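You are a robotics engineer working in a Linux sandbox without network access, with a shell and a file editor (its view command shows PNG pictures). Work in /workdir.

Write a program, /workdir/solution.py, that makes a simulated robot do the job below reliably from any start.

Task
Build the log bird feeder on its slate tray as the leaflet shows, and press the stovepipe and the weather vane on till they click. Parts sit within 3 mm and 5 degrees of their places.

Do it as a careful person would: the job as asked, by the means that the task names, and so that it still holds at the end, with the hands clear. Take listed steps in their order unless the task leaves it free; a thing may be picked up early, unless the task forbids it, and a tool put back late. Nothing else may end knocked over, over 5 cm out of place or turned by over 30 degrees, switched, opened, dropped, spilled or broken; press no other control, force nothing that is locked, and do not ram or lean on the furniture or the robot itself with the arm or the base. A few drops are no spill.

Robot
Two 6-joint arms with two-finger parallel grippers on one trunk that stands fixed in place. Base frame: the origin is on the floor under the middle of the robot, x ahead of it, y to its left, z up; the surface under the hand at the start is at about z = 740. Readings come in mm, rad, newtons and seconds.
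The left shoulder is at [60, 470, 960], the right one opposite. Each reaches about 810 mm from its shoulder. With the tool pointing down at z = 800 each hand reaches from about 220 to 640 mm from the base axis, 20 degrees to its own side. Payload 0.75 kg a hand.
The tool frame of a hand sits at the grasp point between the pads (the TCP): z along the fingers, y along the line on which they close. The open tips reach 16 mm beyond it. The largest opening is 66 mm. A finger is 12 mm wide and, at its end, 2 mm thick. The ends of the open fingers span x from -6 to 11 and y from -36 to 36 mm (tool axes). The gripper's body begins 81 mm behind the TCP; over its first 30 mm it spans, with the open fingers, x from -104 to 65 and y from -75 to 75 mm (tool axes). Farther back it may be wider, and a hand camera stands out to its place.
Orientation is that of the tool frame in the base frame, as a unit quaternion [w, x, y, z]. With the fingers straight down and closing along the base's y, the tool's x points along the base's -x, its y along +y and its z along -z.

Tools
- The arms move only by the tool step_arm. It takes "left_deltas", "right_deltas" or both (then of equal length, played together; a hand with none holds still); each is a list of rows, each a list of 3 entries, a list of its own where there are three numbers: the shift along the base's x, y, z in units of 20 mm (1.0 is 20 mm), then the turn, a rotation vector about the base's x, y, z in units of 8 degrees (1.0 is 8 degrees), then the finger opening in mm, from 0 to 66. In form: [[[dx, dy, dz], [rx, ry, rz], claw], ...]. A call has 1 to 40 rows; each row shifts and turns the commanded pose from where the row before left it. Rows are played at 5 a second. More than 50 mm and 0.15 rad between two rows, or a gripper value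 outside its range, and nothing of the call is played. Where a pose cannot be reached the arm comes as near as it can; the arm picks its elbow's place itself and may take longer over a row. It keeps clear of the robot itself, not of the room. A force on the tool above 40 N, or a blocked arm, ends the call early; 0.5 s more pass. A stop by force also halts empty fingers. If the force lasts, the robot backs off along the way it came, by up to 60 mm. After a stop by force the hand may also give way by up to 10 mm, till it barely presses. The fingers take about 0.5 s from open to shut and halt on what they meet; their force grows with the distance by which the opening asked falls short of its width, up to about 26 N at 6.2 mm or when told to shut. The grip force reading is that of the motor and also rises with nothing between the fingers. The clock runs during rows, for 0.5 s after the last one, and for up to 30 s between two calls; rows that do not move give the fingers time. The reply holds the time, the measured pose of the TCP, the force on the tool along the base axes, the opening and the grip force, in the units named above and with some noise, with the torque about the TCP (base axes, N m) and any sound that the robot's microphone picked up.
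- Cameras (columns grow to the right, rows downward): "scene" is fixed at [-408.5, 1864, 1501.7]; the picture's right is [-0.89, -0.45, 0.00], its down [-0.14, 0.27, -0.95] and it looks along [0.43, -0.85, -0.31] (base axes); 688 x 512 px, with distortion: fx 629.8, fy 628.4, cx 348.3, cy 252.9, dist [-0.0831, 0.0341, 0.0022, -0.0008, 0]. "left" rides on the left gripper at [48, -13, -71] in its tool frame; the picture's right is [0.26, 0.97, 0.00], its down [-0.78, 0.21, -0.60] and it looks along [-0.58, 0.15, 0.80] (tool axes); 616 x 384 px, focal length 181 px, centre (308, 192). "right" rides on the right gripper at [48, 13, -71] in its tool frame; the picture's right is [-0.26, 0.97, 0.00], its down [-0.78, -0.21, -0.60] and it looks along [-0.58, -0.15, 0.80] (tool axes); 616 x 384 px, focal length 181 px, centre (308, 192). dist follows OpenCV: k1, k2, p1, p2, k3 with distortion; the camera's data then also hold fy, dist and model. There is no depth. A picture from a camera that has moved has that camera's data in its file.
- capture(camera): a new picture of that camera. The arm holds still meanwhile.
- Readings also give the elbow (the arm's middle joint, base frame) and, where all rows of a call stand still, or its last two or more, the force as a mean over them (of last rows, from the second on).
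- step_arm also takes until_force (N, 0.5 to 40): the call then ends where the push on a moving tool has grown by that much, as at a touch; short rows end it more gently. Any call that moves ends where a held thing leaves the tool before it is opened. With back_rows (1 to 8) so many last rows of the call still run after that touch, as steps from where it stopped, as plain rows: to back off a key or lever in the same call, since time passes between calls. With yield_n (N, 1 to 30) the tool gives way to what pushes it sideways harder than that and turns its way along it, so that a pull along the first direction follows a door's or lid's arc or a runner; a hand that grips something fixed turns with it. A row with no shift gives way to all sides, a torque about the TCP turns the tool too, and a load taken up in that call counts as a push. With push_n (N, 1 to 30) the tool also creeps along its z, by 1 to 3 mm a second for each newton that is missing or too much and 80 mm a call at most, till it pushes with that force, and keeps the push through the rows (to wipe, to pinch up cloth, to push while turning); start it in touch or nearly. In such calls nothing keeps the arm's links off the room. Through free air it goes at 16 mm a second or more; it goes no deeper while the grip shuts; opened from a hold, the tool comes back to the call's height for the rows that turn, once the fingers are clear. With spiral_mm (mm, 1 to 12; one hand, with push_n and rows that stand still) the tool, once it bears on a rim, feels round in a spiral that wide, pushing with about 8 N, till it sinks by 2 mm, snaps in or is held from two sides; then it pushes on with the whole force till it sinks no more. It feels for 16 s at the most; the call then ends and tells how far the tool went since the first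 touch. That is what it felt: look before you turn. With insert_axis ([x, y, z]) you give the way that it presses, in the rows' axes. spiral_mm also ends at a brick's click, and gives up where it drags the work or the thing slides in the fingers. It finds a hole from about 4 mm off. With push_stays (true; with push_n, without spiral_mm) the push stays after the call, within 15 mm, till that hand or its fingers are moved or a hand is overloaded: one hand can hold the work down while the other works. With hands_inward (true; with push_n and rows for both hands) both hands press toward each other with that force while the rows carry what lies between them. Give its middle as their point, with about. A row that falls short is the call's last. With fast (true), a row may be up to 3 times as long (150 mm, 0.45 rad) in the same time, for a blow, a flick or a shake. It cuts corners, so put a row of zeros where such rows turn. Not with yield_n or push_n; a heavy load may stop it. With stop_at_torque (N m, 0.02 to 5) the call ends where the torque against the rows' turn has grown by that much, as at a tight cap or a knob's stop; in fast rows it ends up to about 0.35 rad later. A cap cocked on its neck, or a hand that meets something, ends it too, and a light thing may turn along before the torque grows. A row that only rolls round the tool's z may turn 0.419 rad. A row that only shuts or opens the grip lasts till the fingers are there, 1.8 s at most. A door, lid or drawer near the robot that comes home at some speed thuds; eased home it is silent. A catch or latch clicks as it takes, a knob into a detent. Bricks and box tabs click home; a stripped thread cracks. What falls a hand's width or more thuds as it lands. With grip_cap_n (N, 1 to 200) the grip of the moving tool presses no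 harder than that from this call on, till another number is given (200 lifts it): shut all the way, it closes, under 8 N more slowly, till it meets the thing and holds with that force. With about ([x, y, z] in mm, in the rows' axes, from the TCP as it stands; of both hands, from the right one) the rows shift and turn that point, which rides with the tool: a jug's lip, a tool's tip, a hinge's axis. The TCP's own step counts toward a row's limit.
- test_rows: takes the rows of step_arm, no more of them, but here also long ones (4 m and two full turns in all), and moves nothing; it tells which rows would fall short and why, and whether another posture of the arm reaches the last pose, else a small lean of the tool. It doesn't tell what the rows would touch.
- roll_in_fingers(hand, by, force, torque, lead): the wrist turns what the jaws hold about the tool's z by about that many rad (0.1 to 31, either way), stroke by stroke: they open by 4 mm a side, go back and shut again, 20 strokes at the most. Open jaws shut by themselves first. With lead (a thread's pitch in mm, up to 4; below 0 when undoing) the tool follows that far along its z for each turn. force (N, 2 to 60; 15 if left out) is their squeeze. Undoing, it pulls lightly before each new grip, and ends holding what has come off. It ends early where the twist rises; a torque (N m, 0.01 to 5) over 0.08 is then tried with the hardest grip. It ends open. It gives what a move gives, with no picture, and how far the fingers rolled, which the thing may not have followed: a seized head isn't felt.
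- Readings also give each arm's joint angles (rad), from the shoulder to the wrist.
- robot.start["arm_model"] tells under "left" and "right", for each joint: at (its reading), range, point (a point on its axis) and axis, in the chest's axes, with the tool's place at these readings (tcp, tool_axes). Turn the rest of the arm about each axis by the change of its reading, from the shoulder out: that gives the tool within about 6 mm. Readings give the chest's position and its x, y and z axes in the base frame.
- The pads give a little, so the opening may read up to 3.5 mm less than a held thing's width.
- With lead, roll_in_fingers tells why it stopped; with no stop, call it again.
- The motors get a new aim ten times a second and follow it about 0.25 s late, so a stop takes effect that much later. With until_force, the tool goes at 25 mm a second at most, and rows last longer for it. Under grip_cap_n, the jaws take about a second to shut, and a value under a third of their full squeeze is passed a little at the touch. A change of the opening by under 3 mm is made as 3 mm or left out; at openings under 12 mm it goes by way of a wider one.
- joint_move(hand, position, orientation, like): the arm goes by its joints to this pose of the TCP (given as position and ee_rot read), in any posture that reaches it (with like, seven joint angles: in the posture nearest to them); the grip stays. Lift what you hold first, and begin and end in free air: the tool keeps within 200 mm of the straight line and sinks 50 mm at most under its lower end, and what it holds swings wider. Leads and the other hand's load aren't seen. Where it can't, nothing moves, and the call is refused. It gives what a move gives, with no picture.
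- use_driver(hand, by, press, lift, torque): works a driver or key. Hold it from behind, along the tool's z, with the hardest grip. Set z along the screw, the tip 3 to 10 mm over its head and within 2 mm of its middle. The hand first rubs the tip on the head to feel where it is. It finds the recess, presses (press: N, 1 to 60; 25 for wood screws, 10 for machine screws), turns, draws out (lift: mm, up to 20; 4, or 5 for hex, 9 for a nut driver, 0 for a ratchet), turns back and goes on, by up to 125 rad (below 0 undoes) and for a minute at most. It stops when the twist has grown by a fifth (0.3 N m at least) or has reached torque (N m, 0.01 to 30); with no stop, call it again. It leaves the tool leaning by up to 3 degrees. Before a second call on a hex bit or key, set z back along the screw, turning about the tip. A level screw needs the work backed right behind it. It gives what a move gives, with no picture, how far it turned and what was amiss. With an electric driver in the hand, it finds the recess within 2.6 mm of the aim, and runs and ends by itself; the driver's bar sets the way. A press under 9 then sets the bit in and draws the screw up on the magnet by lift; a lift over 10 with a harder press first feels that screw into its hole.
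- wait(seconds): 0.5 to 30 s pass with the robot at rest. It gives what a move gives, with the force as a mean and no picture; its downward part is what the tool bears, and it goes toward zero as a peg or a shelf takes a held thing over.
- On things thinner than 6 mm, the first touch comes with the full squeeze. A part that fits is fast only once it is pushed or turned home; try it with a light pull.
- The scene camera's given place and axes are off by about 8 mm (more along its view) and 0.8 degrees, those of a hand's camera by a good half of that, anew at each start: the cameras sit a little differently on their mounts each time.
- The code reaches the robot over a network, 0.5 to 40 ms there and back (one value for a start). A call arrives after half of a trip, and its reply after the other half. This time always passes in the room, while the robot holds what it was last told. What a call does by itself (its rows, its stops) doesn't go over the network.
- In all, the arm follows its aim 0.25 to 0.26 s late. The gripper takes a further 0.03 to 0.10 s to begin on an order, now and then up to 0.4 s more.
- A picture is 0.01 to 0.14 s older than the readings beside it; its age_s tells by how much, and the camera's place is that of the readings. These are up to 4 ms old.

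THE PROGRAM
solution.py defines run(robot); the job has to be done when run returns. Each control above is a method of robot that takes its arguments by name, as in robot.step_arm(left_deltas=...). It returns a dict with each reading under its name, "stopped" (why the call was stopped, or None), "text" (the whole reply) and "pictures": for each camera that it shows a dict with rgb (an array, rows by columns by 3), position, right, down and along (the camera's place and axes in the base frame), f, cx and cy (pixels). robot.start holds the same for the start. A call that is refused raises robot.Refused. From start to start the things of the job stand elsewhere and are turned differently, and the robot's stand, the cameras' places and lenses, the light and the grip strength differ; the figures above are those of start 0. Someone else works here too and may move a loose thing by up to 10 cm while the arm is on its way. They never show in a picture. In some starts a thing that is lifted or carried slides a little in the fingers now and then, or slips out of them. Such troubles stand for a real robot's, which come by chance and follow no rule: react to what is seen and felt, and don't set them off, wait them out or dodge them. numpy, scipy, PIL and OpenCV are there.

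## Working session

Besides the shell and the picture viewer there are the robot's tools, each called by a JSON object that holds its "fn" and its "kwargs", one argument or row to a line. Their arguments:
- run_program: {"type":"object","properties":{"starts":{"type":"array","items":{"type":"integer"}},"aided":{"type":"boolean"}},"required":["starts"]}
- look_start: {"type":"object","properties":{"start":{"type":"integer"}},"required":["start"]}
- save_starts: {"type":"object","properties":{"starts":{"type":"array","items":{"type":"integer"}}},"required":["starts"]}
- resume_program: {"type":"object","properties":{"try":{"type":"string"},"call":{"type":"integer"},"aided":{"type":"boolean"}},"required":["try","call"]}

Start 0 reads:
time: 0.0
left_position: [304.1, 182.3, 1071.4]
left_ee_rot: [-0.004, 0.0, 1.0, 0.005]
left_force: [0.7, 0.1, 0.0]
left_ft_torque: [0.01, 0.01, 0.02]
left_finger_gap: 66.1
left_finger_force: 0.0
left_joint angles: [0.867, 0.068, 0.0, 1.449, 0.0, 1.637, 0.866]
left_elbow: [112.1, 409.0, 1254.9]
right_position: [346.3, -73.1, 1001.0]
right_ee_rot: [-0.004, -0.001, 1.0, -0.005]
right_force: [-0.1, 0.1, -0.2]
right_ft_torque: [0.01, -0.02, -0.01]
right_finger_gap: 66.1
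right_finger_force: 0.1
right_joint angles: [0.946, 0.482, 0.0, 1.08, 0.0, 1.592, 0.944]
right_elbow: [171.9, -314.0, 1197.8]
chest position: [-0.0, 0.1, 959.9]
chest axes: [[1.0, 0.0, 0.0], [0.0, 1.0, 0.0], [0.0, 0.0, 1.0]]
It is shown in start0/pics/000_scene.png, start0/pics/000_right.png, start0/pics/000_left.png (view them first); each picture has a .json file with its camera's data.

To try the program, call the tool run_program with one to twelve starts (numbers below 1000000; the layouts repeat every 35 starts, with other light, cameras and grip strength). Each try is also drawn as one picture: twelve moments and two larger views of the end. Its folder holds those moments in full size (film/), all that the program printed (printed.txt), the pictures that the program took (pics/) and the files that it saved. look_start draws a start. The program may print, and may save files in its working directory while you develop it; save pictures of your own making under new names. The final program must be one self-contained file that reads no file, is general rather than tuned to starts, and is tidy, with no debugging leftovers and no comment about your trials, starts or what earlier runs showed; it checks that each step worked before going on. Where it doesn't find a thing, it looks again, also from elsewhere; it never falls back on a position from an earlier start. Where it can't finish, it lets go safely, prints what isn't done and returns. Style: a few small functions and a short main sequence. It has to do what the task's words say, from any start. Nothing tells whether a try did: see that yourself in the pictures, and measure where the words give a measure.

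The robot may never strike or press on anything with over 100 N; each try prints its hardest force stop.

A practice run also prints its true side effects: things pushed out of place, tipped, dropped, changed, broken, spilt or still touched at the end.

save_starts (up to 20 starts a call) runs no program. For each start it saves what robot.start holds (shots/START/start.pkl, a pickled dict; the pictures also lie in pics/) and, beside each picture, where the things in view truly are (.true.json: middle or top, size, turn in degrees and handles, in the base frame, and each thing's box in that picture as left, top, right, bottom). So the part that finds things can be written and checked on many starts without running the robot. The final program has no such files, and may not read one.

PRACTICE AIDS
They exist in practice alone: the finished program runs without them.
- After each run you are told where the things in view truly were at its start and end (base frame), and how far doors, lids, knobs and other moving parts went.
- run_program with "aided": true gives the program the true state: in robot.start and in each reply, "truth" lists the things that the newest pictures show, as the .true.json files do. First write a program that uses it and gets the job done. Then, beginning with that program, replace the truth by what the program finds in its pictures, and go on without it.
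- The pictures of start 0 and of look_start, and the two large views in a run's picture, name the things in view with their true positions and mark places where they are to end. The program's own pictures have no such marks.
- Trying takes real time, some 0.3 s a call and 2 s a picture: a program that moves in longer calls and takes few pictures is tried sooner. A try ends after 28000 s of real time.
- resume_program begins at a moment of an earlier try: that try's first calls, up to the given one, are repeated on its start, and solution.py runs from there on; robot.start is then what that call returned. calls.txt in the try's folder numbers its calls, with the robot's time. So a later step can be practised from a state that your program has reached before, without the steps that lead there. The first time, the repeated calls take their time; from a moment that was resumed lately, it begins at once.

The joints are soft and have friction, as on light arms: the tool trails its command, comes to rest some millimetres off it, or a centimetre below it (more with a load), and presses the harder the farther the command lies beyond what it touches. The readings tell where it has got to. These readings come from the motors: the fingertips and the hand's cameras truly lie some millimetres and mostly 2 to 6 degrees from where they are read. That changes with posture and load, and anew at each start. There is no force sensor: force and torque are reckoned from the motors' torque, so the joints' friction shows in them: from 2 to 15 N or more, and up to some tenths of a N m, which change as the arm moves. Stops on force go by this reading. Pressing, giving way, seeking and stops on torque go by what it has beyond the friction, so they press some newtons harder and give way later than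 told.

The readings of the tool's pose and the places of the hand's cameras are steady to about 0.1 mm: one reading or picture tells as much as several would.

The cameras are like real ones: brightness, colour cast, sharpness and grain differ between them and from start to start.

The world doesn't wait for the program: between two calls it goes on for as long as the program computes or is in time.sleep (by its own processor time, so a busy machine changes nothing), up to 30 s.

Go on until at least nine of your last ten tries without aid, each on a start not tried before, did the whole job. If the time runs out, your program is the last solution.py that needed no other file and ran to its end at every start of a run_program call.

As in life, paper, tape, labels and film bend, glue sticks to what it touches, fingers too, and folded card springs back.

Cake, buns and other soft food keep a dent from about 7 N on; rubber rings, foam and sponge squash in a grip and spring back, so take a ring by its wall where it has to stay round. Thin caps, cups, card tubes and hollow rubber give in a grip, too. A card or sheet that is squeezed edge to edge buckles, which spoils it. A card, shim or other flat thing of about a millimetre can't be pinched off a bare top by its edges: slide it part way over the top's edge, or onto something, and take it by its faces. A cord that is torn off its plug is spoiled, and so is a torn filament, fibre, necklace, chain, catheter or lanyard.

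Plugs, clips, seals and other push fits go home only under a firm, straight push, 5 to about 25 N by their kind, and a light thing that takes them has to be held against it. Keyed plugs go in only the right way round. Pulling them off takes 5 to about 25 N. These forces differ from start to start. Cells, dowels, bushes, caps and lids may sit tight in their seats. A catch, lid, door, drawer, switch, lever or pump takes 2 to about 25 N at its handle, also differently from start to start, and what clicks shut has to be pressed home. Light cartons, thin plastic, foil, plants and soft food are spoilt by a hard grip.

```bash
cd /workdir; ls -laR . | head -50; cat start0/pics/*.json; nproc; free -g; python3 -c "import cv2, numpy, scipy; print(cv2.__version__, numpy.__version__, scipy.__version__)"; python3 --version
```

```text
.:
total 16
drwxr-xr-x  4 agent agent 4096 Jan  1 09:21 .
drwxr-xr-x 22 root  root  4096 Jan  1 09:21 ..
drwxr-xr-x  2 agent agent 4096 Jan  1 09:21 pics
drwxr-xr-x  3 agent agent 4096 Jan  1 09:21 start0

./pics:
total 8
drwxr-xr-x 2 agent agent 4096 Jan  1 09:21 .
drwxr-xr-x 4 agent agent 4096 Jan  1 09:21 ..

./start0:
total 12
drwxr-xr-x 3 agent agent 4096 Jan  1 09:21 .
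drwxr-xr-x 4 agent agent 4096 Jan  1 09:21 ..
drwxr-xr-x 2 agent agent 4096 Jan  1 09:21 pics

./start0/pics:
total 1200
drwxr-xr-x 2 agent agent   4096 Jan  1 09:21 .
drwxr-xr-x 3 agent agent   4096 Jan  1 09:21 ..
-rw-r--r-- 1 agent agent    195 Jan  1  1970 000_left.json
-rw-r--r-- 1 agent agent 320558 Jan  1  1970 000_left.png
-rw-r--r-- 1 agent agent    197 Jan  1  1970 000_right.json
-rw-r--r-- 1 agent agent 354963 Jan  1  1970 000_right.png
-rw-r--r-- 1 agent agent    278 Jan  1  1970 000_scene.json
-rw-r--r-- 1 agent agent 526567 Jan  1  1970 000_scene.png
{"position": [255.7, 168.1, 1142.5], "right": [-0.257, 0.9663, 0.0119], "down": [0.7784, 0.1997, 0.5951], "along": [0.5728, 0.1622, -0.8035], "f": 181.0, "cx": 308.0, "cy": 192.0, "age_s": 0.036}{"position": [297.7, -60.3, 1071.9], "right": [0.2539, 0.9672, -0.0094], "down": [0.7792, -0.1988, 0.5946], "along": [0.5732, -0.1582, -0.804], "f": 181.0, "cx": 308.0, "cy": 192.0, "age_s": 0.028}{"position": [-408.5, 1864.0, 1501.7], "right": [-0.8943, -0.4475, 0.0], "down": [-0.1374, 0.2747, -0.9517], "along": [0.4259, -0.8511, -0.3071], "f": 629.8, "cx": 348.3, "cy": 252.9, "fy": 628.4, "dist": [-0.0831, 0.0341, 0.0022, -0.0008, 0], "model": "radial", "age_s": 0.047}2
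               total        used        free      shared  buff/cache   available
Mem:               3           0           3           0           0           3
Swap:              0           0           0
4.12.0 2.3.5 1.16.1
Python 3.13.15
```

View /workdir/start0/pics/000_scene.png

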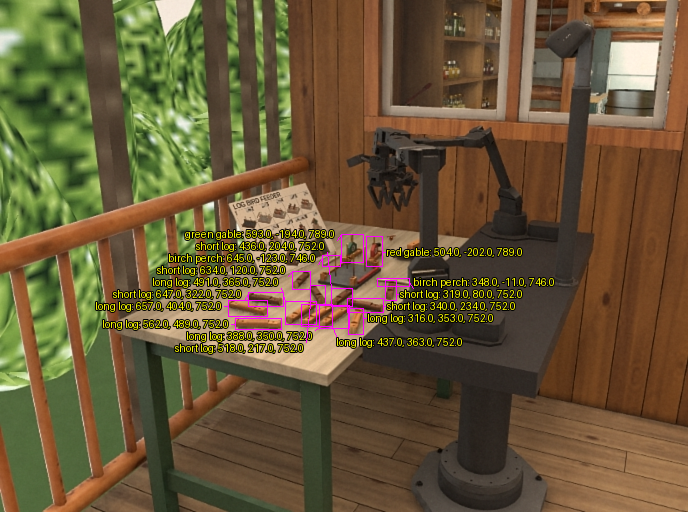

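View /workdir/start0/pics/000_right.png

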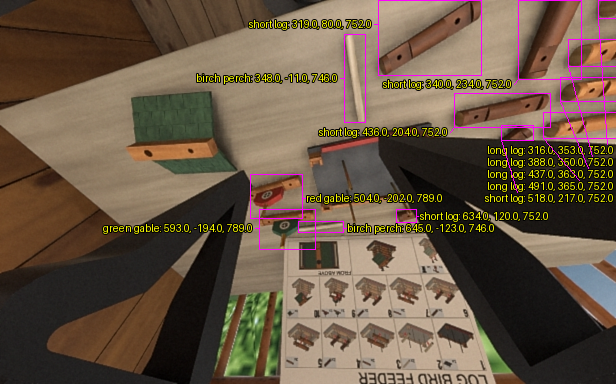

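View /workdir/start0/pics/000_left.png

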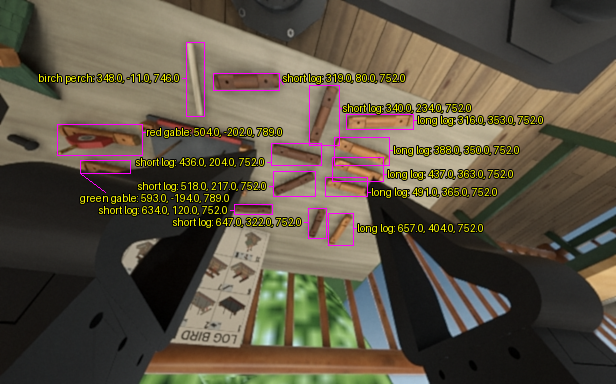

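{"fn": "save_starts", "kwargs": {
  "starts": [0,1,2,3,4,5,6,7,8,9,10,11,12,13,14,15,16,17,18,19]
}}

```text
shots/0: start.pkl, pics/000_scene.true.json, pics/000_right.true.json, pics/000_left.true.json
shots/1: start.pkl, pics/000_scene.true.json, pics/000_right.true.json, pics/000_left.true.json
shots/2: start.pkl, pics/000_scene.true.json, pics/000_right.true.json, pics/000_left.true.json
shots/3: start.pkl, pics/000_scene.true.json, pics/000_right.true.json, pics/000_left.true.json
shots/4: start.pkl, pics/000_scene.true.json, pics/000_right.true.json, pics/000_left.true.json
shots/5: start.pkl, pics/000_scene.true.json, pics/000_right.true.json, pics/000_left.true.json
shots/6: start.pkl, pics/000_scene.true.json, pics/000_right.true.json, pics/000_left.true.json
shots/7: start.pkl, pics/000_scene.true.json, pics/000_right.true.json, pics/000_left.true.json
shots/8: start.pkl, pics/000_scene.true.json, pics/000_right.true.json, pics/000_left.true.json
shots/9: start.pkl, pics/000_scene.true.json, pics/000_right.true.json, pics/000_left.true.json
shots/10: start.pkl, pics/000_scene.true.json, pics/000_right.true.json, pics/000_left.true.json
shots/11: start.pkl, pics/000_scene.true.json, pics/000_right.true.json, pics/000_left.true.json
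shots/12: start.pkl, pics/000_scene.true.json, pics/000_right.true.json, pics/000_left.true.json
shots/13: start.pkl, pics/000_scene.true.json, pics/000_right.true.json, pics/000_left.true.json
shots/14: start.pkl, pics/000_scene.true.json, pics/000_right.true.json, pics/000_left.true.json
shots/15: start.pkl, pics/000_scene.true.json, pics/000_right.true.json, pics/000_left.true.json
shots/16: start.pkl, pics/000_scene.true.json, pics/000_right.true.json, pics/000_left.true.json
shots/17: start.pkl, pics/000_scene.true.json, pics/000_right.true.json, pics/000_left.true.json
shots/18: start.pkl, pics/000_scene.true.json, pics/000_right.true.json, pics/000_left.true.json
shots/19: start.pkl, pics/000_scene.true.json, pics/000_right.true.json, pics/000_left.true.json
```

{"fn": "look_start", "kwargs": {
  "start": 1
}}

```text
time: 0.0
left_position: [366.4, 202.5, 1008.8]
left_ee_rot: [-0.004, 0.001, 1.0, 0.004]
left_force: [-0.4, -0.5, 0.4]
left_ft_torque: [0.02, 0.03, -0.01]
left_finger_gap: 66.0
left_finger_force: 0.0
left_joint angles: [0.717, 0.176, 0.0, 1.517, 0.0, 1.463, 0.717]
left_elbow: [143.8, 397.0, 1244.9]
right_position: [343.7, -85.4, 1011.4]
right_ee_rot: [-0.003, 0.001, 1.0, -0.006]
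right_force: [0.5, 1.2, -0.4]
right_ft_torque: [0.0, 0.02, 0.01]
right_finger_gap: 66.0
right_finger_force: 0.0
right_joint angles: [0.935, 0.438, 0.0, 1.119, 0.0, 1.6, 0.935]
right_elbow: [167.0, -323.9, 1207.0]
chest position: [-0.1, 0.2, 960.2]
chest axes: [[1.0, -0.0004, 0.0], [0.0004, 1.0, 0.0], [0.0, 0.0, 1.0]]
pictures: runs/002_start1/pics/000_scene.png, runs/002_start1/pics/000_right.png, runs/002_start1/pics/000_left.png
```

```bash
cd /workdir; ls shots/0 shots/0/pics; for c in scene left right; do python3 -c "
import json
d=json.load(open('shots/0/pics/000_$c.true.json'))
print(type(d))
for t in (d if isinstance(d,list) else d.items()): print(t)
"; done; python3 -c "
import pickle
d=pickle.load(open('shots/0/start.pkl','rb'))
for k,v in d.items():
    if k=='pictures':
        for c,p in v.items(): print(c,{a:(b if a!='rgb' else b.shape) for a,b in p.items()})
    else: print(k,v)
"
```

```text
shots/0:
pics
start.pkl

shots/0/pics:
000_left.json
000_left.png
000_left.true.json
000_right.json
000_right.png
000_right.true.json
000_scene.json
000_scene.png
000_scene.true.json
<class 'dict'>
('time_s', 0.0)
('things', [{'name': 'birch perch', 'centre': [348.0, -11.0, 746.0], 'size': [116.0, 12.0, 12.0], 'yaw': -175.0, 'tilt': 0, 'foot_top_z': [740.0, 752.0], 'box': [377, 278, 409, 286]}, {'name': 'birch perch', 'centre': [645.0, -123.0, 746.0], 'size': [116.0, 12.0, 12.0], 'yaw': -91.0, 'tilt': 0, 'foot_top_z': [740.0, 752.0], 'box': [322, 255, 340, 266]}, {'name': 'long log', 'centre': [316.0, 353.0, 752.0], 'size': [134.0, 24.0, 24.0], 'yaw': -72.0, 'tilt': 0, 'foot_top_z': [740.0, 764.0], 'box': [348, 308, 363, 334]}, {'name': 'long log', 'centre': [388.0, 350.0, 752.0], 'size': [134.0, 24.0, 24.0], 'yaw': -94.0, 'tilt': 0, 'foot_top_z': [740.0, 764.0], 'box':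 [319, 305, 349, 328]}, {'name': 'short log', 'centre': [340.0, 234.0, 752.0], 'size': [114.0, 24.0, 24.0], 'yaw': 178.0, 'tilt': 0, 'foot_top_z': [740.0, 764.0], 'box': [347, 298, 383, 312]}, {'name': 'short log', 'centre': [319.0, 80.0, 752.0], 'size': [114.0, 24.0, 24.0], 'yaw': 108.0, 'tilt': 0, 'foot_top_z': [740.0, 764.0], 'box': [385, 280, 396, 300]}, {'name': 'long log', 'centre': [437.0, 363.0, 752.0], 'size': [134.0, 24.0, 24.0], 'yaw': -95.0, 'tilt': 0, 'foot_top_z': [740.0, 764.0], 'box': [301, 304, 332, 326]}, {'name': 'long log', 'centre': [491.0, 365.0, 752.0], 'size': [134.0, 24.0, 24.0], 'yaw': -92.0, 'tilt': 0, 'foot_top_z': [740.0, 764.0], 'box': [285, 301, 316, 324]}, {'name': 'short log', 'centre': [436.0, 204.0, 752.0], 'size': [114.0, 24.0, 24.0], 'yaw': -90.0, 'tilt': 0, 'foot_top_z': [740.0, 764.0], 'box': [331, 288, 352, 306]}, {'name': 'short log', 'centre': [518.0, 217.0, 752.0], 'size': [114.0, 24.0, 24.0], 'yaw': -47.0, 'tilt': 0, 'foot_top_z': [740.0, 764.0], 'box': [310, 285, 325, 304]}, {'name': 'long log', 'centre': [562.0, 489.0, 752.0], 'size': [134.0, 24.0, 24.0], 'yaw': -159.0, 'tilt': 0, 'foot_top_z': [740.0, 764.0], 'box': [235, 318, 281, 329]}, {'name': 'long log', 'centre': [657.0, 404.0, 752.0], 'size': [134.0, 24.0, 24.0], 'yaw': -3.0, 'tilt': 0, 'foot_top_z': [740.0, 764.0], 'box': [228, 300, 267, 316]}, {'name': 'short log', 'centre': [647.0, 322.0, 752.0], 'size': [114.0, 24.0, 24.0], 'yaw': -179.0, 'tilt': 0, 'foot_top_z': [740.0, 764.0], 'box': [248, 292, 283, 306]}, {'name': 'short log', 'centre': [634.0, 120.0, 752.0], 'size': [114.0, 24.0, 24.0], 'yaw': 101.0, 'tilt': 0, 'foot_top_z': [740.0, 764.0], 'box': [292, 271, 310, 289]}, {'name': 'red gable', 'centre': [504.0, -202.0, 789.0], 'size': [134.0, 24.0, 99.0], 'yaw':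 -83.0, 'tilt': 0, 'foot_top_z': [740.0, 839.0], 'box': [366, 236, 382, 266]}, {'name': 'green gable', 'centre': [593.0, -194.0, 789.0], 'size': [134.0, 24.0, 99.0], 'yaw': -91.0, 'tilt': 0, 'foot_top_z': [740.0, 839.0], 'box': [341, 234, 363, 262]}])
<class 'dict'>
('time_s', 0.0)
('things', [{'name': 'birch perch', 'centre': [348.0, -11.0, 746.0], 'size': [116.0, 12.0, 12.0], 'yaw': -175.0, 'tilt': 0, 'foot_top_z': [740.0, 752.0], 'box': [186, 42, 204, 116]}, {'name': 'birch perch', 'centre': [645.0, -123.0, 746.0], 'size': [116.0, 12.0, 12.0], 'yaw': -91.0, 'tilt': 0, 'foot_top_z': [740.0, 752.0]}, {'name': 'long log', 'centre': [316.0, 353.0, 752.0], 'size': [134.0, 24.0, 24.0], 'yaw': -72.0, 'tilt': 0, 'foot_top_z': [740.0, 764.0], 'box': [346, 114, 413, 129]}, {'name': 'long log', 'centre': [388.0, 350.0, 752.0], 'size': [134.0, 24.0, 24.0], 'yaw': -94.0, 'tilt': 0, 'foot_top_z': [740.0, 764.0], 'box': [334, 137, 389, 165]}, {'name': 'short log', 'centre': [340.0, 234.0, 752.0], 'size': [114.0, 24.0, 24.0], 'yaw': 178.0, 'tilt': 0, 'foot_top_z': [740.0, 764.0], 'box': [309, 85, 339, 145]}, {'name': 'short log', 'centre': [319.0, 80.0, 752.0], 'size': [114.0, 24.0, 24.0], 'yaw': 108.0, 'tilt': 0, 'foot_top_z': [740.0, 764.0], 'box': [213, 73, 279, 90]}, {'name': 'long log', 'centre': [437.0, 363.0, 752.0], 'size': [134.0, 24.0, 24.0], 'yaw': -95.0, 'tilt': 0, 'foot_top_z': [740.0, 764.0], 'box': [332, 157, 383, 181]}, {'name': 'long log', 'centre': [491.0, 365.0, 752.0], 'size': [134.0, 24.0, 24.0], 'yaw': -92.0, 'tilt': 0, 'foot_top_z': [740.0, 764.0], 'box': [325, 177, 367, 196]}, {'name': 'short log', 'centre': [436.0, 204.0, 752.0], 'size': [114.0, 24.0, 24.0], 'yaw': -90.0, 'tilt': 0, 'foot_top_z': [740.0, 764.0], 'box': [271, 143, 321, 165]}, {'name': 'short log',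 'centre': [518.0, 217.0, 752.0], 'size': [114.0, 24.0, 24.0], 'yaw': -47.0, 'tilt': 0, 'foot_top_z': [740.0, 764.0], 'box': [273, 171, 315, 196]}, {'name': 'long log', 'centre': [562.0, 489.0, 752.0], 'size': [134.0, 24.0, 24.0], 'yaw': -159.0, 'tilt': 0, 'foot_top_z': [740.0, 764.0]}, {'name': 'long log', 'centre': [657.0, 404.0, 752.0], 'size': [134.0, 24.0, 24.0], 'yaw': -3.0, 'tilt': 0, 'foot_top_z': [740.0, 764.0], 'box': [328, 213, 353, 245]}, {'name': 'short log', 'centre': [647.0, 322.0, 752.0], 'size': [114.0, 24.0, 24.0], 'yaw': -179.0, 'tilt': 0, 'foot_top_z': [740.0, 764.0], 'box': [308, 208, 326, 238]}, {'name': 'short log', 'centre': [634.0, 120.0, 752.0], 'size': [114.0, 24.0, 24.0], 'yaw': 101.0, 'tilt': 0, 'foot_top_z': [740.0, 764.0], 'box': [234, 204, 272, 214]}, {'name': 'red gable', 'centre': [504.0, -202.0, 789.0], 'size': [134.0, 24.0, 99.0], 'yaw': -83.0, 'tilt': 0, 'foot_top_z': [740.0, 839.0], 'box': [57, 124, 142, 155]}, {'name': 'green gable', 'centre': [593.0, -194.0, 789.0], 'size': [134.0, 24.0, 99.0], 'yaw': -91.0, 'tilt': 0, 'foot_top_z': [740.0, 839.0], 'box': [80, 160, 130, 173]}])
<class 'dict'>
('time_s', 0.0)
('things', [{'name': 'birch perch', 'centre': [348.0, -11.0, 746.0], 'size': [116.0, 12.0, 12.0], 'yaw': -175.0, 'tilt': 0, 'foot_top_z': [740.0, 752.0], 'box': [344, 34, 365, 122]}, {'name': 'birch perch', 'centre': [645.0, -123.0, 746.0], 'size': [116.0, 12.0, 12.0], 'yaw': -91.0, 'tilt': 0, 'foot_top_z': [740.0, 752.0], 'box': [298, 221, 343, 232]}, {'name': 'long log', 'centre': [316.0, 353.0, 752.0], 'size': [134.0, 24.0, 24.0], 'yaw': -72.0, 'tilt': 0, 'foot_top_z': [740.0, 764.0], 'box': [598, 0, 616, 18]}, {'name': 'long log', 'centre': [388.0, 350.0, 752.0], 'size': [134.0, 24.0, 24.0], 'yaw': -94.0, 'tilt': 0, 'foot_top_z':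 [740.0, 764.0], 'box': [568, 39, 616, 66]}, {'name': 'short log', 'centre': [340.0, 234.0, 752.0], 'size': [114.0, 24.0, 24.0], 'yaw': 178.0, 'tilt': 0, 'foot_top_z': [740.0, 764.0], 'box': [518, 0, 581, 79]}, {'name': 'short log', 'centre': [319.0, 80.0, 752.0], 'size': [114.0, 24.0, 24.0], 'yaw': 108.0, 'tilt': 0, 'foot_top_z': [740.0, 764.0], 'box': [378, 0, 481, 75]}, {'name': 'long log', 'centre': [437.0, 363.0, 752.0], 'size': [134.0, 24.0, 24.0], 'yaw': -95.0, 'tilt': 0, 'foot_top_z': [740.0, 764.0], 'box': [560, 77, 616, 101]}, {'name': 'long log', 'centre': [491.0, 365.0, 752.0], 'size': [134.0, 24.0, 24.0], 'yaw': -92.0, 'tilt': 0, 'foot_top_z': [740.0, 764.0], 'box': [543, 112, 616, 138]}, {'name': 'short log', 'centre': [436.0, 204.0, 752.0], 'size': [114.0, 24.0, 24.0], 'yaw': -90.0, 'tilt': 0, 'foot_top_z': [740.0, 764.0], 'box': [454, 93, 550, 127]}, {'name': 'short log', 'centre': [518.0, 217.0, 752.0], 'size': [114.0, 24.0, 24.0], 'yaw': -47.0, 'tilt': 0, 'foot_top_z': [740.0, 764.0], 'box': [501, 125, 533, 140]}, {'name': 'long log', 'centre': [562.0, 489.0, 752.0], 'size': [134.0, 24.0, 24.0], 'yaw': -159.0, 'tilt': 0, 'foot_top_z': [740.0, 764.0]}, {'name': 'long log', 'centre': [657.0, 404.0, 752.0], 'size': [134.0, 24.0, 24.0], 'yaw': -3.0, 'tilt': 0, 'foot_top_z': [740.0, 764.0]}, {'name': 'short log', 'centre': [647.0, 322.0, 752.0], 'size': [114.0, 24.0, 24.0], 'yaw': -179.0, 'tilt': 0, 'foot_top_z': [740.0, 764.0]}, {'name': 'short log', 'centre': [634.0, 120.0, 752.0], 'size': [114.0, 24.0, 24.0], 'yaw': 101.0, 'tilt': 0, 'foot_top_z': [740.0, 764.0], 'box': [396, 209, 416, 222]}, {'name': 'red gable', 'centre': [504.0, -202.0, 789.0], 'size': [134.0, 24.0, 99.0], 'yaw': -83.0, 'tilt': 0, 'foot_top_z': [740.0, 839.0], 'box': [250, 174, 302, 218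]}, {'name': 'green gable', 'centre': [593.0, -194.0, 789.0], 'size': [134.0, 24.0, 99.0], 'yaw': -91.0, 'tilt': 0, 'foot_top_z': [740.0, 839.0], 'box': [259, 209, 315, 249]}])
stopped None
text time: 0.0
left_position: [304.1, 182.3, 1071.4]
left_ee_rot: [-0.004, 0.0, 1.0, 0.005]
left_force: [0.7, 0.1, 0.0]
left_ft_torque: [0.01, 0.01, 0.02]
left_finger_gap: 66.1
left_finger_force: 0.0
left_joint angles: [0.867, 0.068, 0.0, 1.449, 0.0, 1.637, 0.866]
left_elbow: [112.1, 409.0, 1254.9]
right_position: [346.3, -73.1, 1001.0]
right_ee_rot: [-0.004, -0.001, 1.0, -0.005]
right_force: [-0.1, 0.1, -0.2]
right_ft_torque: [0.01, -0.02, -0.01]
right_finger_gap: 66.1
right_finger_force: 0.1
right_joint angles: [0.946, 0.482, 0.0, 1.08, 0.0, 1.592, 0.944]
right_elbow: [171.9, -314.0, 1197.8]
chest position: [-0.0, 0.1, 959.9]
chest axes: [[1.0, 0.0, 0.0], [0.0, 1.0, 0.0], [0.0, 0.0, 1.0]]
time 0.0
left_position [304.1, 182.3, 1071.4]
left_ee_rot [-0.004, 0.0, 1.0, 0.005]
left_force [0.7, 0.1, 0.0]
left_ft_torque [0.01, 0.01, 0.02]
left_finger_gap 66.1
left_finger_force 0.0
left_joint angles [0.867, 0.068, 0.0, 1.449, 0.0, 1.637, 0.866]
left_elbow [112.1, 409.0, 1254.9]
right_position [346.3, -73.1, 1001.0]
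right_ee_rot [-0.004, -0.001, 1.0, -0.005]
right_force [-0.1, 0.1, -0.2]
right_ft_torque [0.01, -0.02, -0.01]
right_finger_gap 66.1
right_finger_force 0.1
right_joint angles [0.946, 0.482, 0.0, 1.08, 0.0, 1.592, 0.944]
right_elbow [171.9, -314.0, 1197.8]
chest position [-0.0, 0.1, 959.9]
chest axes [[1.0, 0.0, 0.0], [0.0, 1.0, 0.0], [0.0, 0.0, 1.0]]
scene {'position': array([-408.5, 1864. , 1501.7]), 'right': array([-0.8943, -0.4475,  0.    ]), 'down': array([-0.1374,  0.2747, -0.9517]), 'along': array([ 0.4259, -0.8511, -0.3071]), 'f': 629.8, 'cx': 348.3, 'cy': 252.9, 'fy': 628.4, 'dist': array([-0.0831,  0.0341,  0.0022, -0.0008,  0.    ]), 'model': 'radial', 'age_s': 0.047, 'rgb': (512, 688, 3)}
right {'position': array([ 297.7,  -60.3, 1071.9]), 'right': array([ 0.2539,  0.9672, -0.0094]), 'down': array([ 0.7792, -0.1988,  0.5946]), 'along': array([ 0.5732, -0.1582, -0.804 ]), 'f': 181.0, 'cx': 308.0, 'cy': 192.0, 'age_s': 0.028, 'rgb': (384, 616, 3)}
left {'position': array([ 255.7,  168.1, 1142.5]), 'right': array([-0.257 ,  0.9663,  0.0119]), 'down': array([0.7784, 0.1997, 0.5951]), 'along': array([ 0.5728,  0.1622, -0.8035]), 'f': 181.0, 'cx': 308.0, 'cy': 192.0, 'age_s': 0.036, 'rgb': (384, 616, 3)}
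arm_model {'left': {'at': [0.86708, 0.06842, 0.0, 1.44932, -0.00052, 1.63642, 0.86638], 'range': [[-3.05433, 3.05433], [-1.81514, 1.22173], [0.0, 0.0], [0.03491, 3.10669], [-3.05433, 3.05433], [-1.8326, 2.19911], [-3.05433, 3.05433]], 'point': [[60.0, 470.0, -48.0], [60.0, 470.0, 0.0], [60.0, 470.0, 0.0], [111.7, 409.1, 295.2], [240.9, 256.8, 305.9], [305.5, 180.7, 311.2], [304.8, 181.7, 206.4]], 'axis': [[0.0, 0.0, -1.0], [0.7624, 0.647, 0.0], [0.0, 0.0, 0.0], [0.7624, 0.647, 0.0], [-0.6461, 0.7614, -0.0532], [0.7624, 0.6471, 0.0006], [0.0075, -0.0098, 0.9999]], 'slides': [False, False, False, False, False, False, False], 'tcp': [304.1, 182.6, 111.5], 'tool_axes': [[-1.0, -0.0002, 0.0067], [-0.0001, 1.0, 0.0098], [-0.0067, 0.0098, -0.9999]]}, 'right': {'at': [0.94579, 0.48189, 0.0, 1.08053, 0.00052, 1.59191, 0.9437], 'range': [[-3.05433, 3.05433], [-1.81514, 1.22173], [0.0, 0.0], [0.03491, 3.10669], [-3.05433, 3.05433], [-1.8326, 2.19911], [-3.05433, 3.05433]], 'point': [[60.0, -470.0, -48.1], [60.0, -470.0, 0.0], [60.0, -470.0, 0.0], [172.2, -314.4, 238.2], [289.2, -152.2, 239.9], [347.7, -71.1, 240.7], [346.9, -72.2, 136.0]], 'axis': [[0.0, 0.0, 1.0], [-0.811, 0.585, 0.0], [0.0, 0.0, 0.0], [-0.811, 0.585, 0.0], [0.585, 0.811, 0.0083], [-0.811, 0.585, 0.0006], [-0.0079, -0.01, -0.9999]], 'slides': [False, False, False, False, False, False, False], 'tcp': [346.2, -73.1, 41.0], 'tool_axes': [[-1.0, -0.0014, 0.0071], [-0.0015, 0.9999, -0.01], [-0.0071, -0.01, -0.9999]]}}
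```

View /workdir/runs/002_start1/pics/000_scene.png

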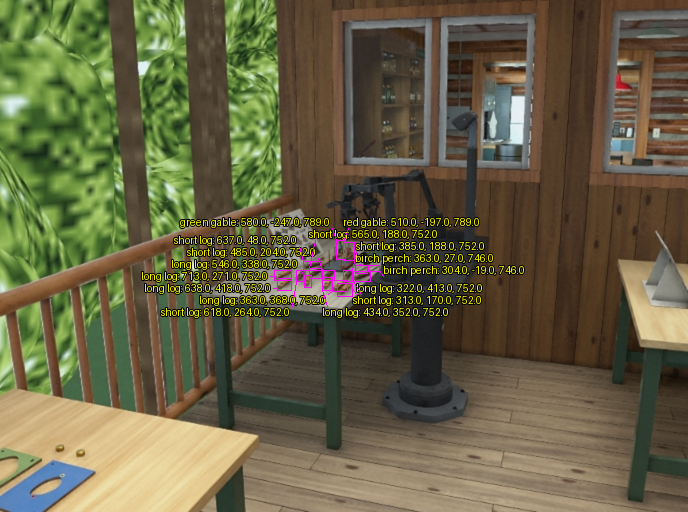

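View /workdir/runs/002_start1/pics/000_right.png

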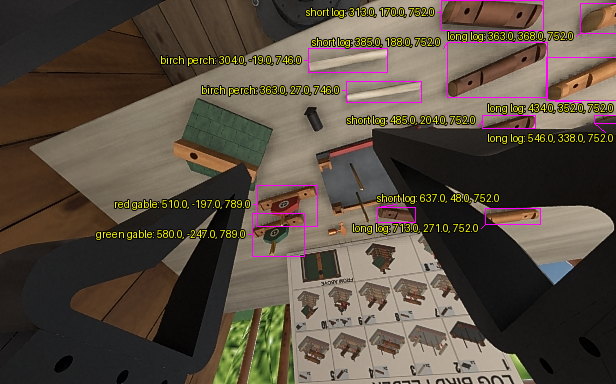

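View /workdir/runs/002_start1/pics/000_left.png

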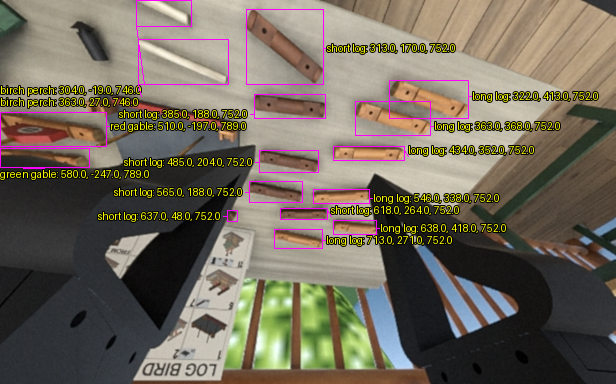

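{"fn": "save_starts", "kwargs": {
  "starts": [20,21,22,23,24,25,26,27,28,29,30,31,32,33,34]
}}

```text
shots/20: start.pkl, pics/000_scene.true.json, pics/000_right.true.json, pics/000_left.true.json
shots/21: start.pkl, pics/000_scene.true.json, pics/000_right.true.json, pics/000_left.true.json
shots/22: start.pkl, pics/000_scene.true.json, pics/000_right.true.json, pics/000_left.true.json
shots/23: start.pkl, pics/000_scene.true.json, pics/000_right.true.json, pics/000_left.true.json
shots/24: start.pkl, pics/000_scene.true.json, pics/000_right.true.json, pics/000_left.true.json
shots/25: start.pkl, pics/000_scene.true.json, pics/000_right.true.json, pics/000_left.true.json
shots/26: start.pkl, pics/000_scene.true.json, pics/000_right.true.json, pics/000_left.true.json
shots/27: start.pkl, pics/000_scene.true.json, pics/000_right.true.json, pics/000_left.true.json
shots/28: start.pkl, pics/000_scene.true.json, pics/000_right.true.json, pics/000_left.true.json
shots/29: start.pkl, pics/000_scene.true.json, pics/000_right.true.json, pics/000_left.true.json
shots/30: start.pkl, pics/000_scene.true.json, pics/000_right.true.json, pics/000_left.true.json
shots/31: start.pkl, pics/000_scene.true.json, pics/000_right.true.json, pics/000_left.true.json
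shots/32: start.pkl, pics/000_scene.true.json, pics/000_right.true.json, pics/000_left.true.json
shots/33: start.pkl, pics/000_scene.true.json, pics/000_right.true.json, pics/000_left.true.json
shots/34: start.pkl, pics/000_scene.true.json, pics/000_right.true.json, pics/000_left.true.json
```

```bash
cd /workdir; python3 -c "
import json,pickle
for s in range(35):
    names={}
    for c in ['scene','left','right']:
        d=json.load(open(f'shots/{s}/pics/000_{c}.true.json'))
        for t in d['things']:
            names[(t['name'],tuple(t['centre']))]=t
    st=pickle.load(open(f'shots/{s}/start.pkl','rb'))
    print(s,len(names),st['left_position'],st['right_position'],st['pictures']['scene']['position'],st['pictures']['scene']['f'],st['pictures']['left']['f'],st['pictures']['right']['f'],st['chest position'])
    print('   ',sorted([(k[0],k[1][0],k[1][1],k[1][2],t['yaw']) for k,t in names.items() if 'log' not in k[0]]))
"; python3 -c "
import cv2,numpy as np
for s in [0,1,2,3]:
    a=[cv2.imread(f'shots/{s}/pics/000_{c}.png') for c in ['left','right']]
    cv2.imwrite(f'/tmp/s{s}.png',cv2.resize(np.vstack(a),None,fx=2,fy=2,interpolation=cv2.INTER_CUBIC))
"
```

```text
0 16 [304.1, 182.3, 1071.4] [346.3, -73.1, 1001.0] [-408.5 1864.  1501.7] 629.8 181.0 181.0 [-0.0, 0.1, 959.9]
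    [('birch perch', 348.0, -11.0, 746.0, -175.0), ('birch perch', 645.0, -123.0, 746.0, -91.0), ('green gable', 593.0, -194.0, 789.0, -91.0), ('red gable', 504.0, -202.0, 789.0, -83.0)]
1 16 [366.4, 202.5, 1008.8] [343.7, -85.4, 1011.4] [-650.6 3143.3 1643. ] 629.8 181.0 181.0 [-0.1, 0.2, 960.2]
    [('birch perch', 304.0, -19.0, 746.0, 81.0), ('birch perch', 363.0, 27.0, 746.0, -98.0), ('green gable', 580.0, -247.0, 789.0, -84.0), ('red gable', 510.0, -197.0, 789.0, -88.0)]
2 16 [341.2, 242.8, 1085.6] [351.6, -40.1, 989.2] [-475.1 2614.7 1708.4] 629.8 181.0 181.0 [-0.0, -0.1, 960.0]
    [('birch perch', 258.0, 23.0, 746.0, -111.0), ('birch perch', 324.0, 80.0, 746.0, 81.0), ('green gable', 516.0, -164.0, 789.0, -88.0), ('red gable', 459.0, -147.0, 789.0, -91.0)]
3 16 [332.3, 123.0, 1000.1] [314.7, -162.6, 1059.6] [-809.5 1568.9 2271.5] 629.8 181.0 181.0 [-0.1, 0.2, 959.9]
    [('birch perch', 324.0, -29.0, 746.0, -87.0), ('birch perch', 358.0, -109.0, 746.0, -88.0), ('green gable', 613.0, -246.0, 789.0, -84.0), ('red gable', 475.0, -253.0, 789.0, -90.0)]
4 16 [278.4, 81.3, 1070.0] [421.3, -281.7, 998.5] [-1577.6  2029.3  2119.5] 374.5 181.0 181.0 [0.0, 0.0, 960.1]
    [('birch perch', 296.0, -256.0, 746.0, -179.0), ('birch perch', 333.0, -139.0, 746.0, -70.0), ('green gable', 587.0, -143.0, 789.0, -93.0), ('red gable', 421.0, -277.0, 789.0, -119.0)]
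5 16 [357.2, 216.4, 984.6] [338.4, -102.8, 986.6] [-578.2 1821.3 1828.2] 629.8 181.0 181.0 [0.1, 0.0, 960.0]
    [('birch perch', 380.0, -132.0, 746.0, 42.0), ('green gable', 589.0, -49.0, 789.0, -81.0), ('red gable', 517.0, -164.0, 789.0, -75.0), ('shingled roof', 365.0, -363.0, 773.0, 79.0)]
6 16 [318.1, 156.5, 1072.9] [342.0, -92.7, 1027.6] [-1602.9  2200.7  1817.9] 365.2 181.0 181.0 [0.1, -0.0, 960.1]
    [('birch perch', 229.0, 266.0, 746.0, -92.0), ('birch perch', 302.0, -62.0, 746.0, 12.0), ('green gable', 582.0, -50.0, 789.0, -88.0), ('red gable', 476.0, -164.0, 789.0, -89.0)]
7 16 [332.3, 122.6, 1023.3] [378.9, -175.9, 981.4] [-594.1 2110.8 2110.5] 629.8 181.0 181.0 [0.1, 0.1, 959.9]
    [('birch perch', 392.0, -21.0, 746.0, -91.0), ('birch perch', 474.0, -223.0, 746.0, -90.0), ('green gable', 565.0, -200.0, 789.0, -93.0), ('red gable', 519.0, -221.0, 789.0, -92.0)]
8 16 [375.8, 183.4, 995.1] [275.8, -90.3, 1067.6] [-825.2 2529.4 2234.1] 629.8 181.0 181.0 [-0.0, -0.1, 960.0]
    [('birch perch', 282.0, -121.0, 746.0, -113.0), ('birch perch', 306.0, 150.0, 746.0, 7.0), ('green gable', 509.0, -154.0, 789.0, -88.0), ('red gable', 446.0, -207.0, 789.0, -88.0)]
9 16 [342.8, 89.2, 1016.9] [359.2, -214.5, 1033.9] [-2484.2  1165.2  1943.6] 330.5 181.0 181.0 [0.0, -0.1, 959.9]
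    [('birch perch', 273.0, -122.0, 746.0, -100.0), ('birch perch', 317.0, -159.0, 746.0, -88.0), ('green gable', 605.0, -301.0, 789.0, -88.0), ('red gable', 507.0, -318.0, 789.0, -102.0)]
10 16 [268.1, 111.6, 1065.5] [331.2, -124.1, 1034.0] [  13.2 1743.  1505.5] 629.8 181.0 181.0 [0.1, -0.0, 959.9]
    [('birch perch', 311.0, -148.0, 746.0, 1.0), ('birch perch', 586.0, -78.0, 746.0, 94.0), ('green gable', 630.0, -141.0, 789.0, -92.0), ('red gable', 530.0, -227.0, 789.0, -85.0)]
11 16 [310.8, 171.4, 1070.5] [280.7, -72.8, 1046.0] [-269.7 1758.5 1910. ] 629.8 181.0 181.0 [0.0, 0.1, 960.0]
    [('birch perch', 352.0, -39.0, 746.0, -23.0), ('birch perch', 651.0, -74.0, 746.0, 97.0), ('green gable', 559.0, -222.0, 789.0, -87.0), ('red gable', 509.0, -253.0, 789.0, -96.0)]
12 16 [342.7, 240.3, 992.5] [346.8, -72.3, 1029.4] [-2428.5  3365.5  2240.3] 598.3 181.0 181.0 [-0.2, 0.0, 960.1]
    [('birch perch', 300.0, -16.0, 746.0, -106.0), ('birch perch', 363.0, -3.0, 746.0, 100.0), ('green gable', 572.0, -260.0, 789.0, -88.0), ('red gable', 529.0, -193.0, 789.0, -89.0)]
13 16 [401.3, 395.1, 1083.0] [353.1, -4.3, 953.4] [-864.2 3350.7 1662.8] 629.8 181.0 181.0 [-0.1, -0.2, 960.0]
    [('birch perch', 262.0, 134.0, 746.0, 103.0), ('birch perch', 328.0, 217.0, 746.0, -112.0), ('green gable', 587.0, 9.0, 789.0, -105.0), ('red gable', 473.0, -55.0, 789.0, -111.0), ('shingled roof', 316.0, -64.0, 773.0, -83.0)]
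14 16 [348.6, 61.7, 992.2] [349.1, -231.3, 1050.9] [-1.3580e+02  5.0000e-01  1.4798e+03] 371.7 181.0 181.0 [0.2, -0.1, 959.7]
    [('birch perch', 260.0, -176.0, 746.0, -57.0), ('birch perch', 263.0, -40.0, 746.0, -109.0), ('green gable', 573.0, -301.0, 789.0, -118.0), ('red gable', 481.0, -354.0, 789.0, -84.0)]
15 16 [272.4, 100.9, 1065.8] [346.6, -234.4, 1066.3] [-477.  1549.1 1964.7] 629.8 181.0 181.0 [0.2, 0.1, 960.0]
    [('birch perch', 249.0, -38.0, 746.0, -85.0), ('birch perch', 282.0, -255.0, 746.0, 29.0), ('green gable', 616.0, -270.0, 789.0, -90.0), ('red gable', 448.0, -403.0, 789.0, -69.0)]
16 16 [334.9, 114.9, 992.8] [333.9, -116.5, 987.8] [-379.7 2187.6 1431.9] 629.8 181.0 181.0 [0.1, 0.1, 960.0]
    [('birch perch', 338.0, -70.0, 746.0, 95.0), ('birch perch', 597.0, -117.0, 746.0, -49.0), ('green gable', 515.0, -316.0, 789.0, -79.0), ('red gable', 460.0, -265.0, 789.0, -90.0)]
17 16 [270.9, 104.2, 1071.2] [313.3, -166.2, 1070.2] [-166.8 1770.1 1624.2] 629.8 181.0 181.0 [-0.1, 0.2, 960.0]
    [('birch perch', 272.0, -56.0, 746.0, -71.0), ('birch perch', 339.0, -47.0, 746.0, -105.0), ('green gable', 509.0, -210.0, 789.0, -97.0), ('red gable', 449.0, -207.0, 789.0, -93.0)]
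18 16 [353.1, 319.0, 1021.3] [288.4, -32.0, 1065.5] [-1363.5  2666.2  1806.8] 427.5 181.0 181.0 [-0.2, 0.0, 959.8]
    [('birch perch', 268.0, 117.0, 746.0, -121.0), ('birch perch', 286.0, -2.0, 746.0, 10.0), ('green gable', 575.0, -91.0, 789.0, -99.0), ('red gable', 486.0, -147.0, 789.0, -110.0)]
19 16 [282.2, 68.1, 1083.1] [370.1, -193.9, 1015.6] [-2403.1  1087.6  2244.3] 312.3 181.0 181.0 [0.0, -0.1, 959.9]
    [('birch perch', 251.0, -77.0, 746.0, -112.0), ('birch perch', 343.0, -70.0, 746.0, 95.0), ('green gable', 404.0, -280.0, 789.0, -75.0), ('red gable', 485.0, -294.0, 789.0, -106.0)]
20 16 [404.1, 287.3, 1008.7] [286.8, -44.1, 1075.1] [  64.8 1666.9 1754.6] 629.8 181.0 181.0 [0.0, -0.1, 960.0]
    [('birch perch', 341.0, 32.0, 746.0, 73.0), ('birch perch', 393.0, 33.0, 746.0, -95.0), ('green gable', 580.0, -179.0, 789.0, -88.0), ('red gable', 516.0, -188.0, 789.0, -89.0)]
21 16 [309.6, 172.7, 1080.5] [348.2, -63.9, 976.6] [-629.1 3177.  1930. ] 629.8 181.0 181.0 [0.1, 0.3, 960.0]
    [('birch perch', 320.0, -24.0, 746.0, -83.0), ('birch perch', 451.0, -142.0, 746.0, 96.0), ('green gable', 583.0, -154.0, 789.0, -92.0), ('red gable', 528.0, -211.0, 789.0, -78.0)]
22 16 [324.9, 141.0, 1008.2] [325.6, -138.8, 1055.2] [-770.6 1607.4 2183.7] 629.8 181.0 181.0 [-0.0, -0.1, 960.0]
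    [('birch perch', 284.0, -78.0, 746.0, 11.0), ('birch perch', 428.0, -306.0, 746.0, 87.0), ('green gable', 510.0, -310.0, 789.0, -96.0), ('red gable', 464.0, -268.0, 789.0, -90.0)]
23 16 [408.4, 289.7, 1023.2] [333.3, -117.6, 1015.1] [-739.1 1843.7 1880.8] 629.8 181.0 181.0 [0.2, -0.1, 959.9]
    [('birch perch', 305.0, -13.0, 746.0, 43.0), ('birch perch', 335.0, 151.0, 746.0, -88.0), ('green gable', 530.0, -148.0, 789.0, -70.0), ('red gable', 435.0, -177.0, 789.0, -77.0), ('shingled roof', 307.0, -221.0, 773.0, -109.0)]
24 16 [348.2, 232.5, 1008.2] [344.9, -79.0, 992.1] [-295.2 1910.9 1565.5] 629.8 181.0 181.0 [0.2, 0.0, 959.9]
    [('birch perch', 290.0, 9.0, 746.0, -90.0), ('birch perch', 585.0, 47.0, 746.0, 111.0), ('green gable', 587.0, -182.0, 789.0, -94.0), ('red gable', 508.0, -197.0, 789.0, -61.0)]
25 16 [337.5, 306.7, 1053.6] [349.3, -55.3, 998.4] [-129.3   18.5 1489.1] 292.0 181.0 181.0 [0.1, 0.0, 960.0]
    [('birch perch', 257.0, 120.0, 746.0, 67.0), ('birch perch', 313.0, 29.0, 746.0, -85.0), ('green gable', 584.0, -132.0, 789.0, -102.0), ('red gable', 518.0, -192.0, 789.0, -97.0)]
26 16 [369.2, 197.4, 1041.8] [275.3, -91.6, 1062.1] [-1609.3  2072.3  2009.8] 365.7 181.0 181.0 [-0.0, -0.1, 959.8]
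    [('birch perch', 291.0, -111.0, 746.0, -54.0), ('birch perch', 568.0, -76.0, 746.0, 82.0), ('green gable', 526.0, -314.0, 789.0, -114.0), ('red gable', 432.0, -262.0, 789.0, -88.0)]
27 16 [266.7, 114.5, 1076.0] [338.0, -104.5, 1034.5] [-276.1 2202.9 1557.2] 629.8 181.0 181.0 [0.2, -0.0, 959.8]
    [('birch perch', 283.0, -56.0, 746.0, 97.0), ('birch perch', 387.0, -21.0, 746.0, -97.0), ('green gable', 628.0, -211.0, 789.0, -93.0), ('red gable', 525.0, -212.0, 789.0, -92.0)]
28 16 [393.3, 329.6, 1012.2] [350.9, -47.6, 977.3] [-327.4 1927.8 1601.6] 629.8 181.0 181.0 [-0.2, 0.1, 960.1]
    [('birch perch', 280.0, 52.0, 746.0, -102.0), ('birch perch', 597.0, 35.0, 746.0, 106.0), ('green gable', 537.0, -206.0, 789.0, -76.0), ('red gable', 453.0, -154.0, 789.0, -101.0)]
29 16 [410.3, 245.0, 1000.8] [331.7, -124.2, 996.2] [-1550.5  1539.3  2315.3] 322.1 181.0 181.0 [-0.0, -0.2, 960.1]
    [('birch perch', 305.0, -30.0, 746.0, -102.0), ('birch perch', 367.0, -69.0, 746.0, -79.0), ('green gable', 585.0, -230.0, 789.0, -70.0), ('red gable', 447.0, -209.0, 789.0, -92.0)]
30 16 [386.5, 296.5, 993.5] [341.8, -91.2, 1027.3] [-1.2260e+02 -4.0000e-01  1.4949e+03] 352.6 181.0 181.0 [0.1, 0.1, 960.0]
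    [('birch perch', 260.0, 18.0, 746.0, -107.0), ('birch perch', 315.0, 15.0, 746.0, -86.0), ('green gable', 529.0, -211.0, 789.0, -109.0), ('red gable', 459.0, -244.0, 789.0, -94.0)]
31 16 [437.2, 403.2, 1008.2] [285.8, -49.5, 1079.2] [-704.8 3189.5 1736. ] 629.8 181.0 181.0 [-0.0, 0.0, 959.9]
    [('birch perch', 268.0, 131.0, 746.0, -48.0), ('birch perch', 311.0, 3.0, 746.0, -76.0), ('green gable', 503.0, -141.0, 789.0, -90.0), ('red gable', 443.0, -193.0, 789.0, -89.0)]
32 16 [351.9, 227.0, 1016.6] [335.0, -114.0, 1000.9] [-2772.3   564.2  2221.6] 629.8 181.0 181.0 [-0.0, -0.0, 960.1]
    [('birch perch', 299.0, -36.0, 746.0, -100.0), ('birch perch', 368.0, -67.0, 746.0, -75.0), ('green gable', 564.0, -234.0, 789.0, -101.0), ('red gable', 509.0, -224.0, 789.0, -91.0)]
33 16 [347.0, 234.4, 1071.3] [339.2, -100.6, 1030.3] [-869.3 2545.6 2319.3] 629.8 181.0 181.0 [-0.1, -0.1, 960.1]
    [('birch perch', 240.0, -58.0, 746.0, 87.0), ('birch perch', 332.0, -46.0, 746.0, 117.0), ('green gable', 579.0, -167.0, 789.0, -97.0), ('red gable', 456.0, -150.0, 789.0, -90.0)]
34 16 [336.2, 110.5, 1035.6] [319.3, -153.6, 1047.5] [-2152.7  1289.9  2232.7] 317.9 181.0 181.0 [0.1, 0.0, 960.2]
    [('birch perch', 255.0, 23.0, 746.0, 23.0), ('birch perch', 518.0, -274.0, 746.0, 81.0), ('green gable', 462.0, -276.0, 789.0, -81.0), ('red gable', 371.0, -257.0, 789.0, -122.0)]
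```

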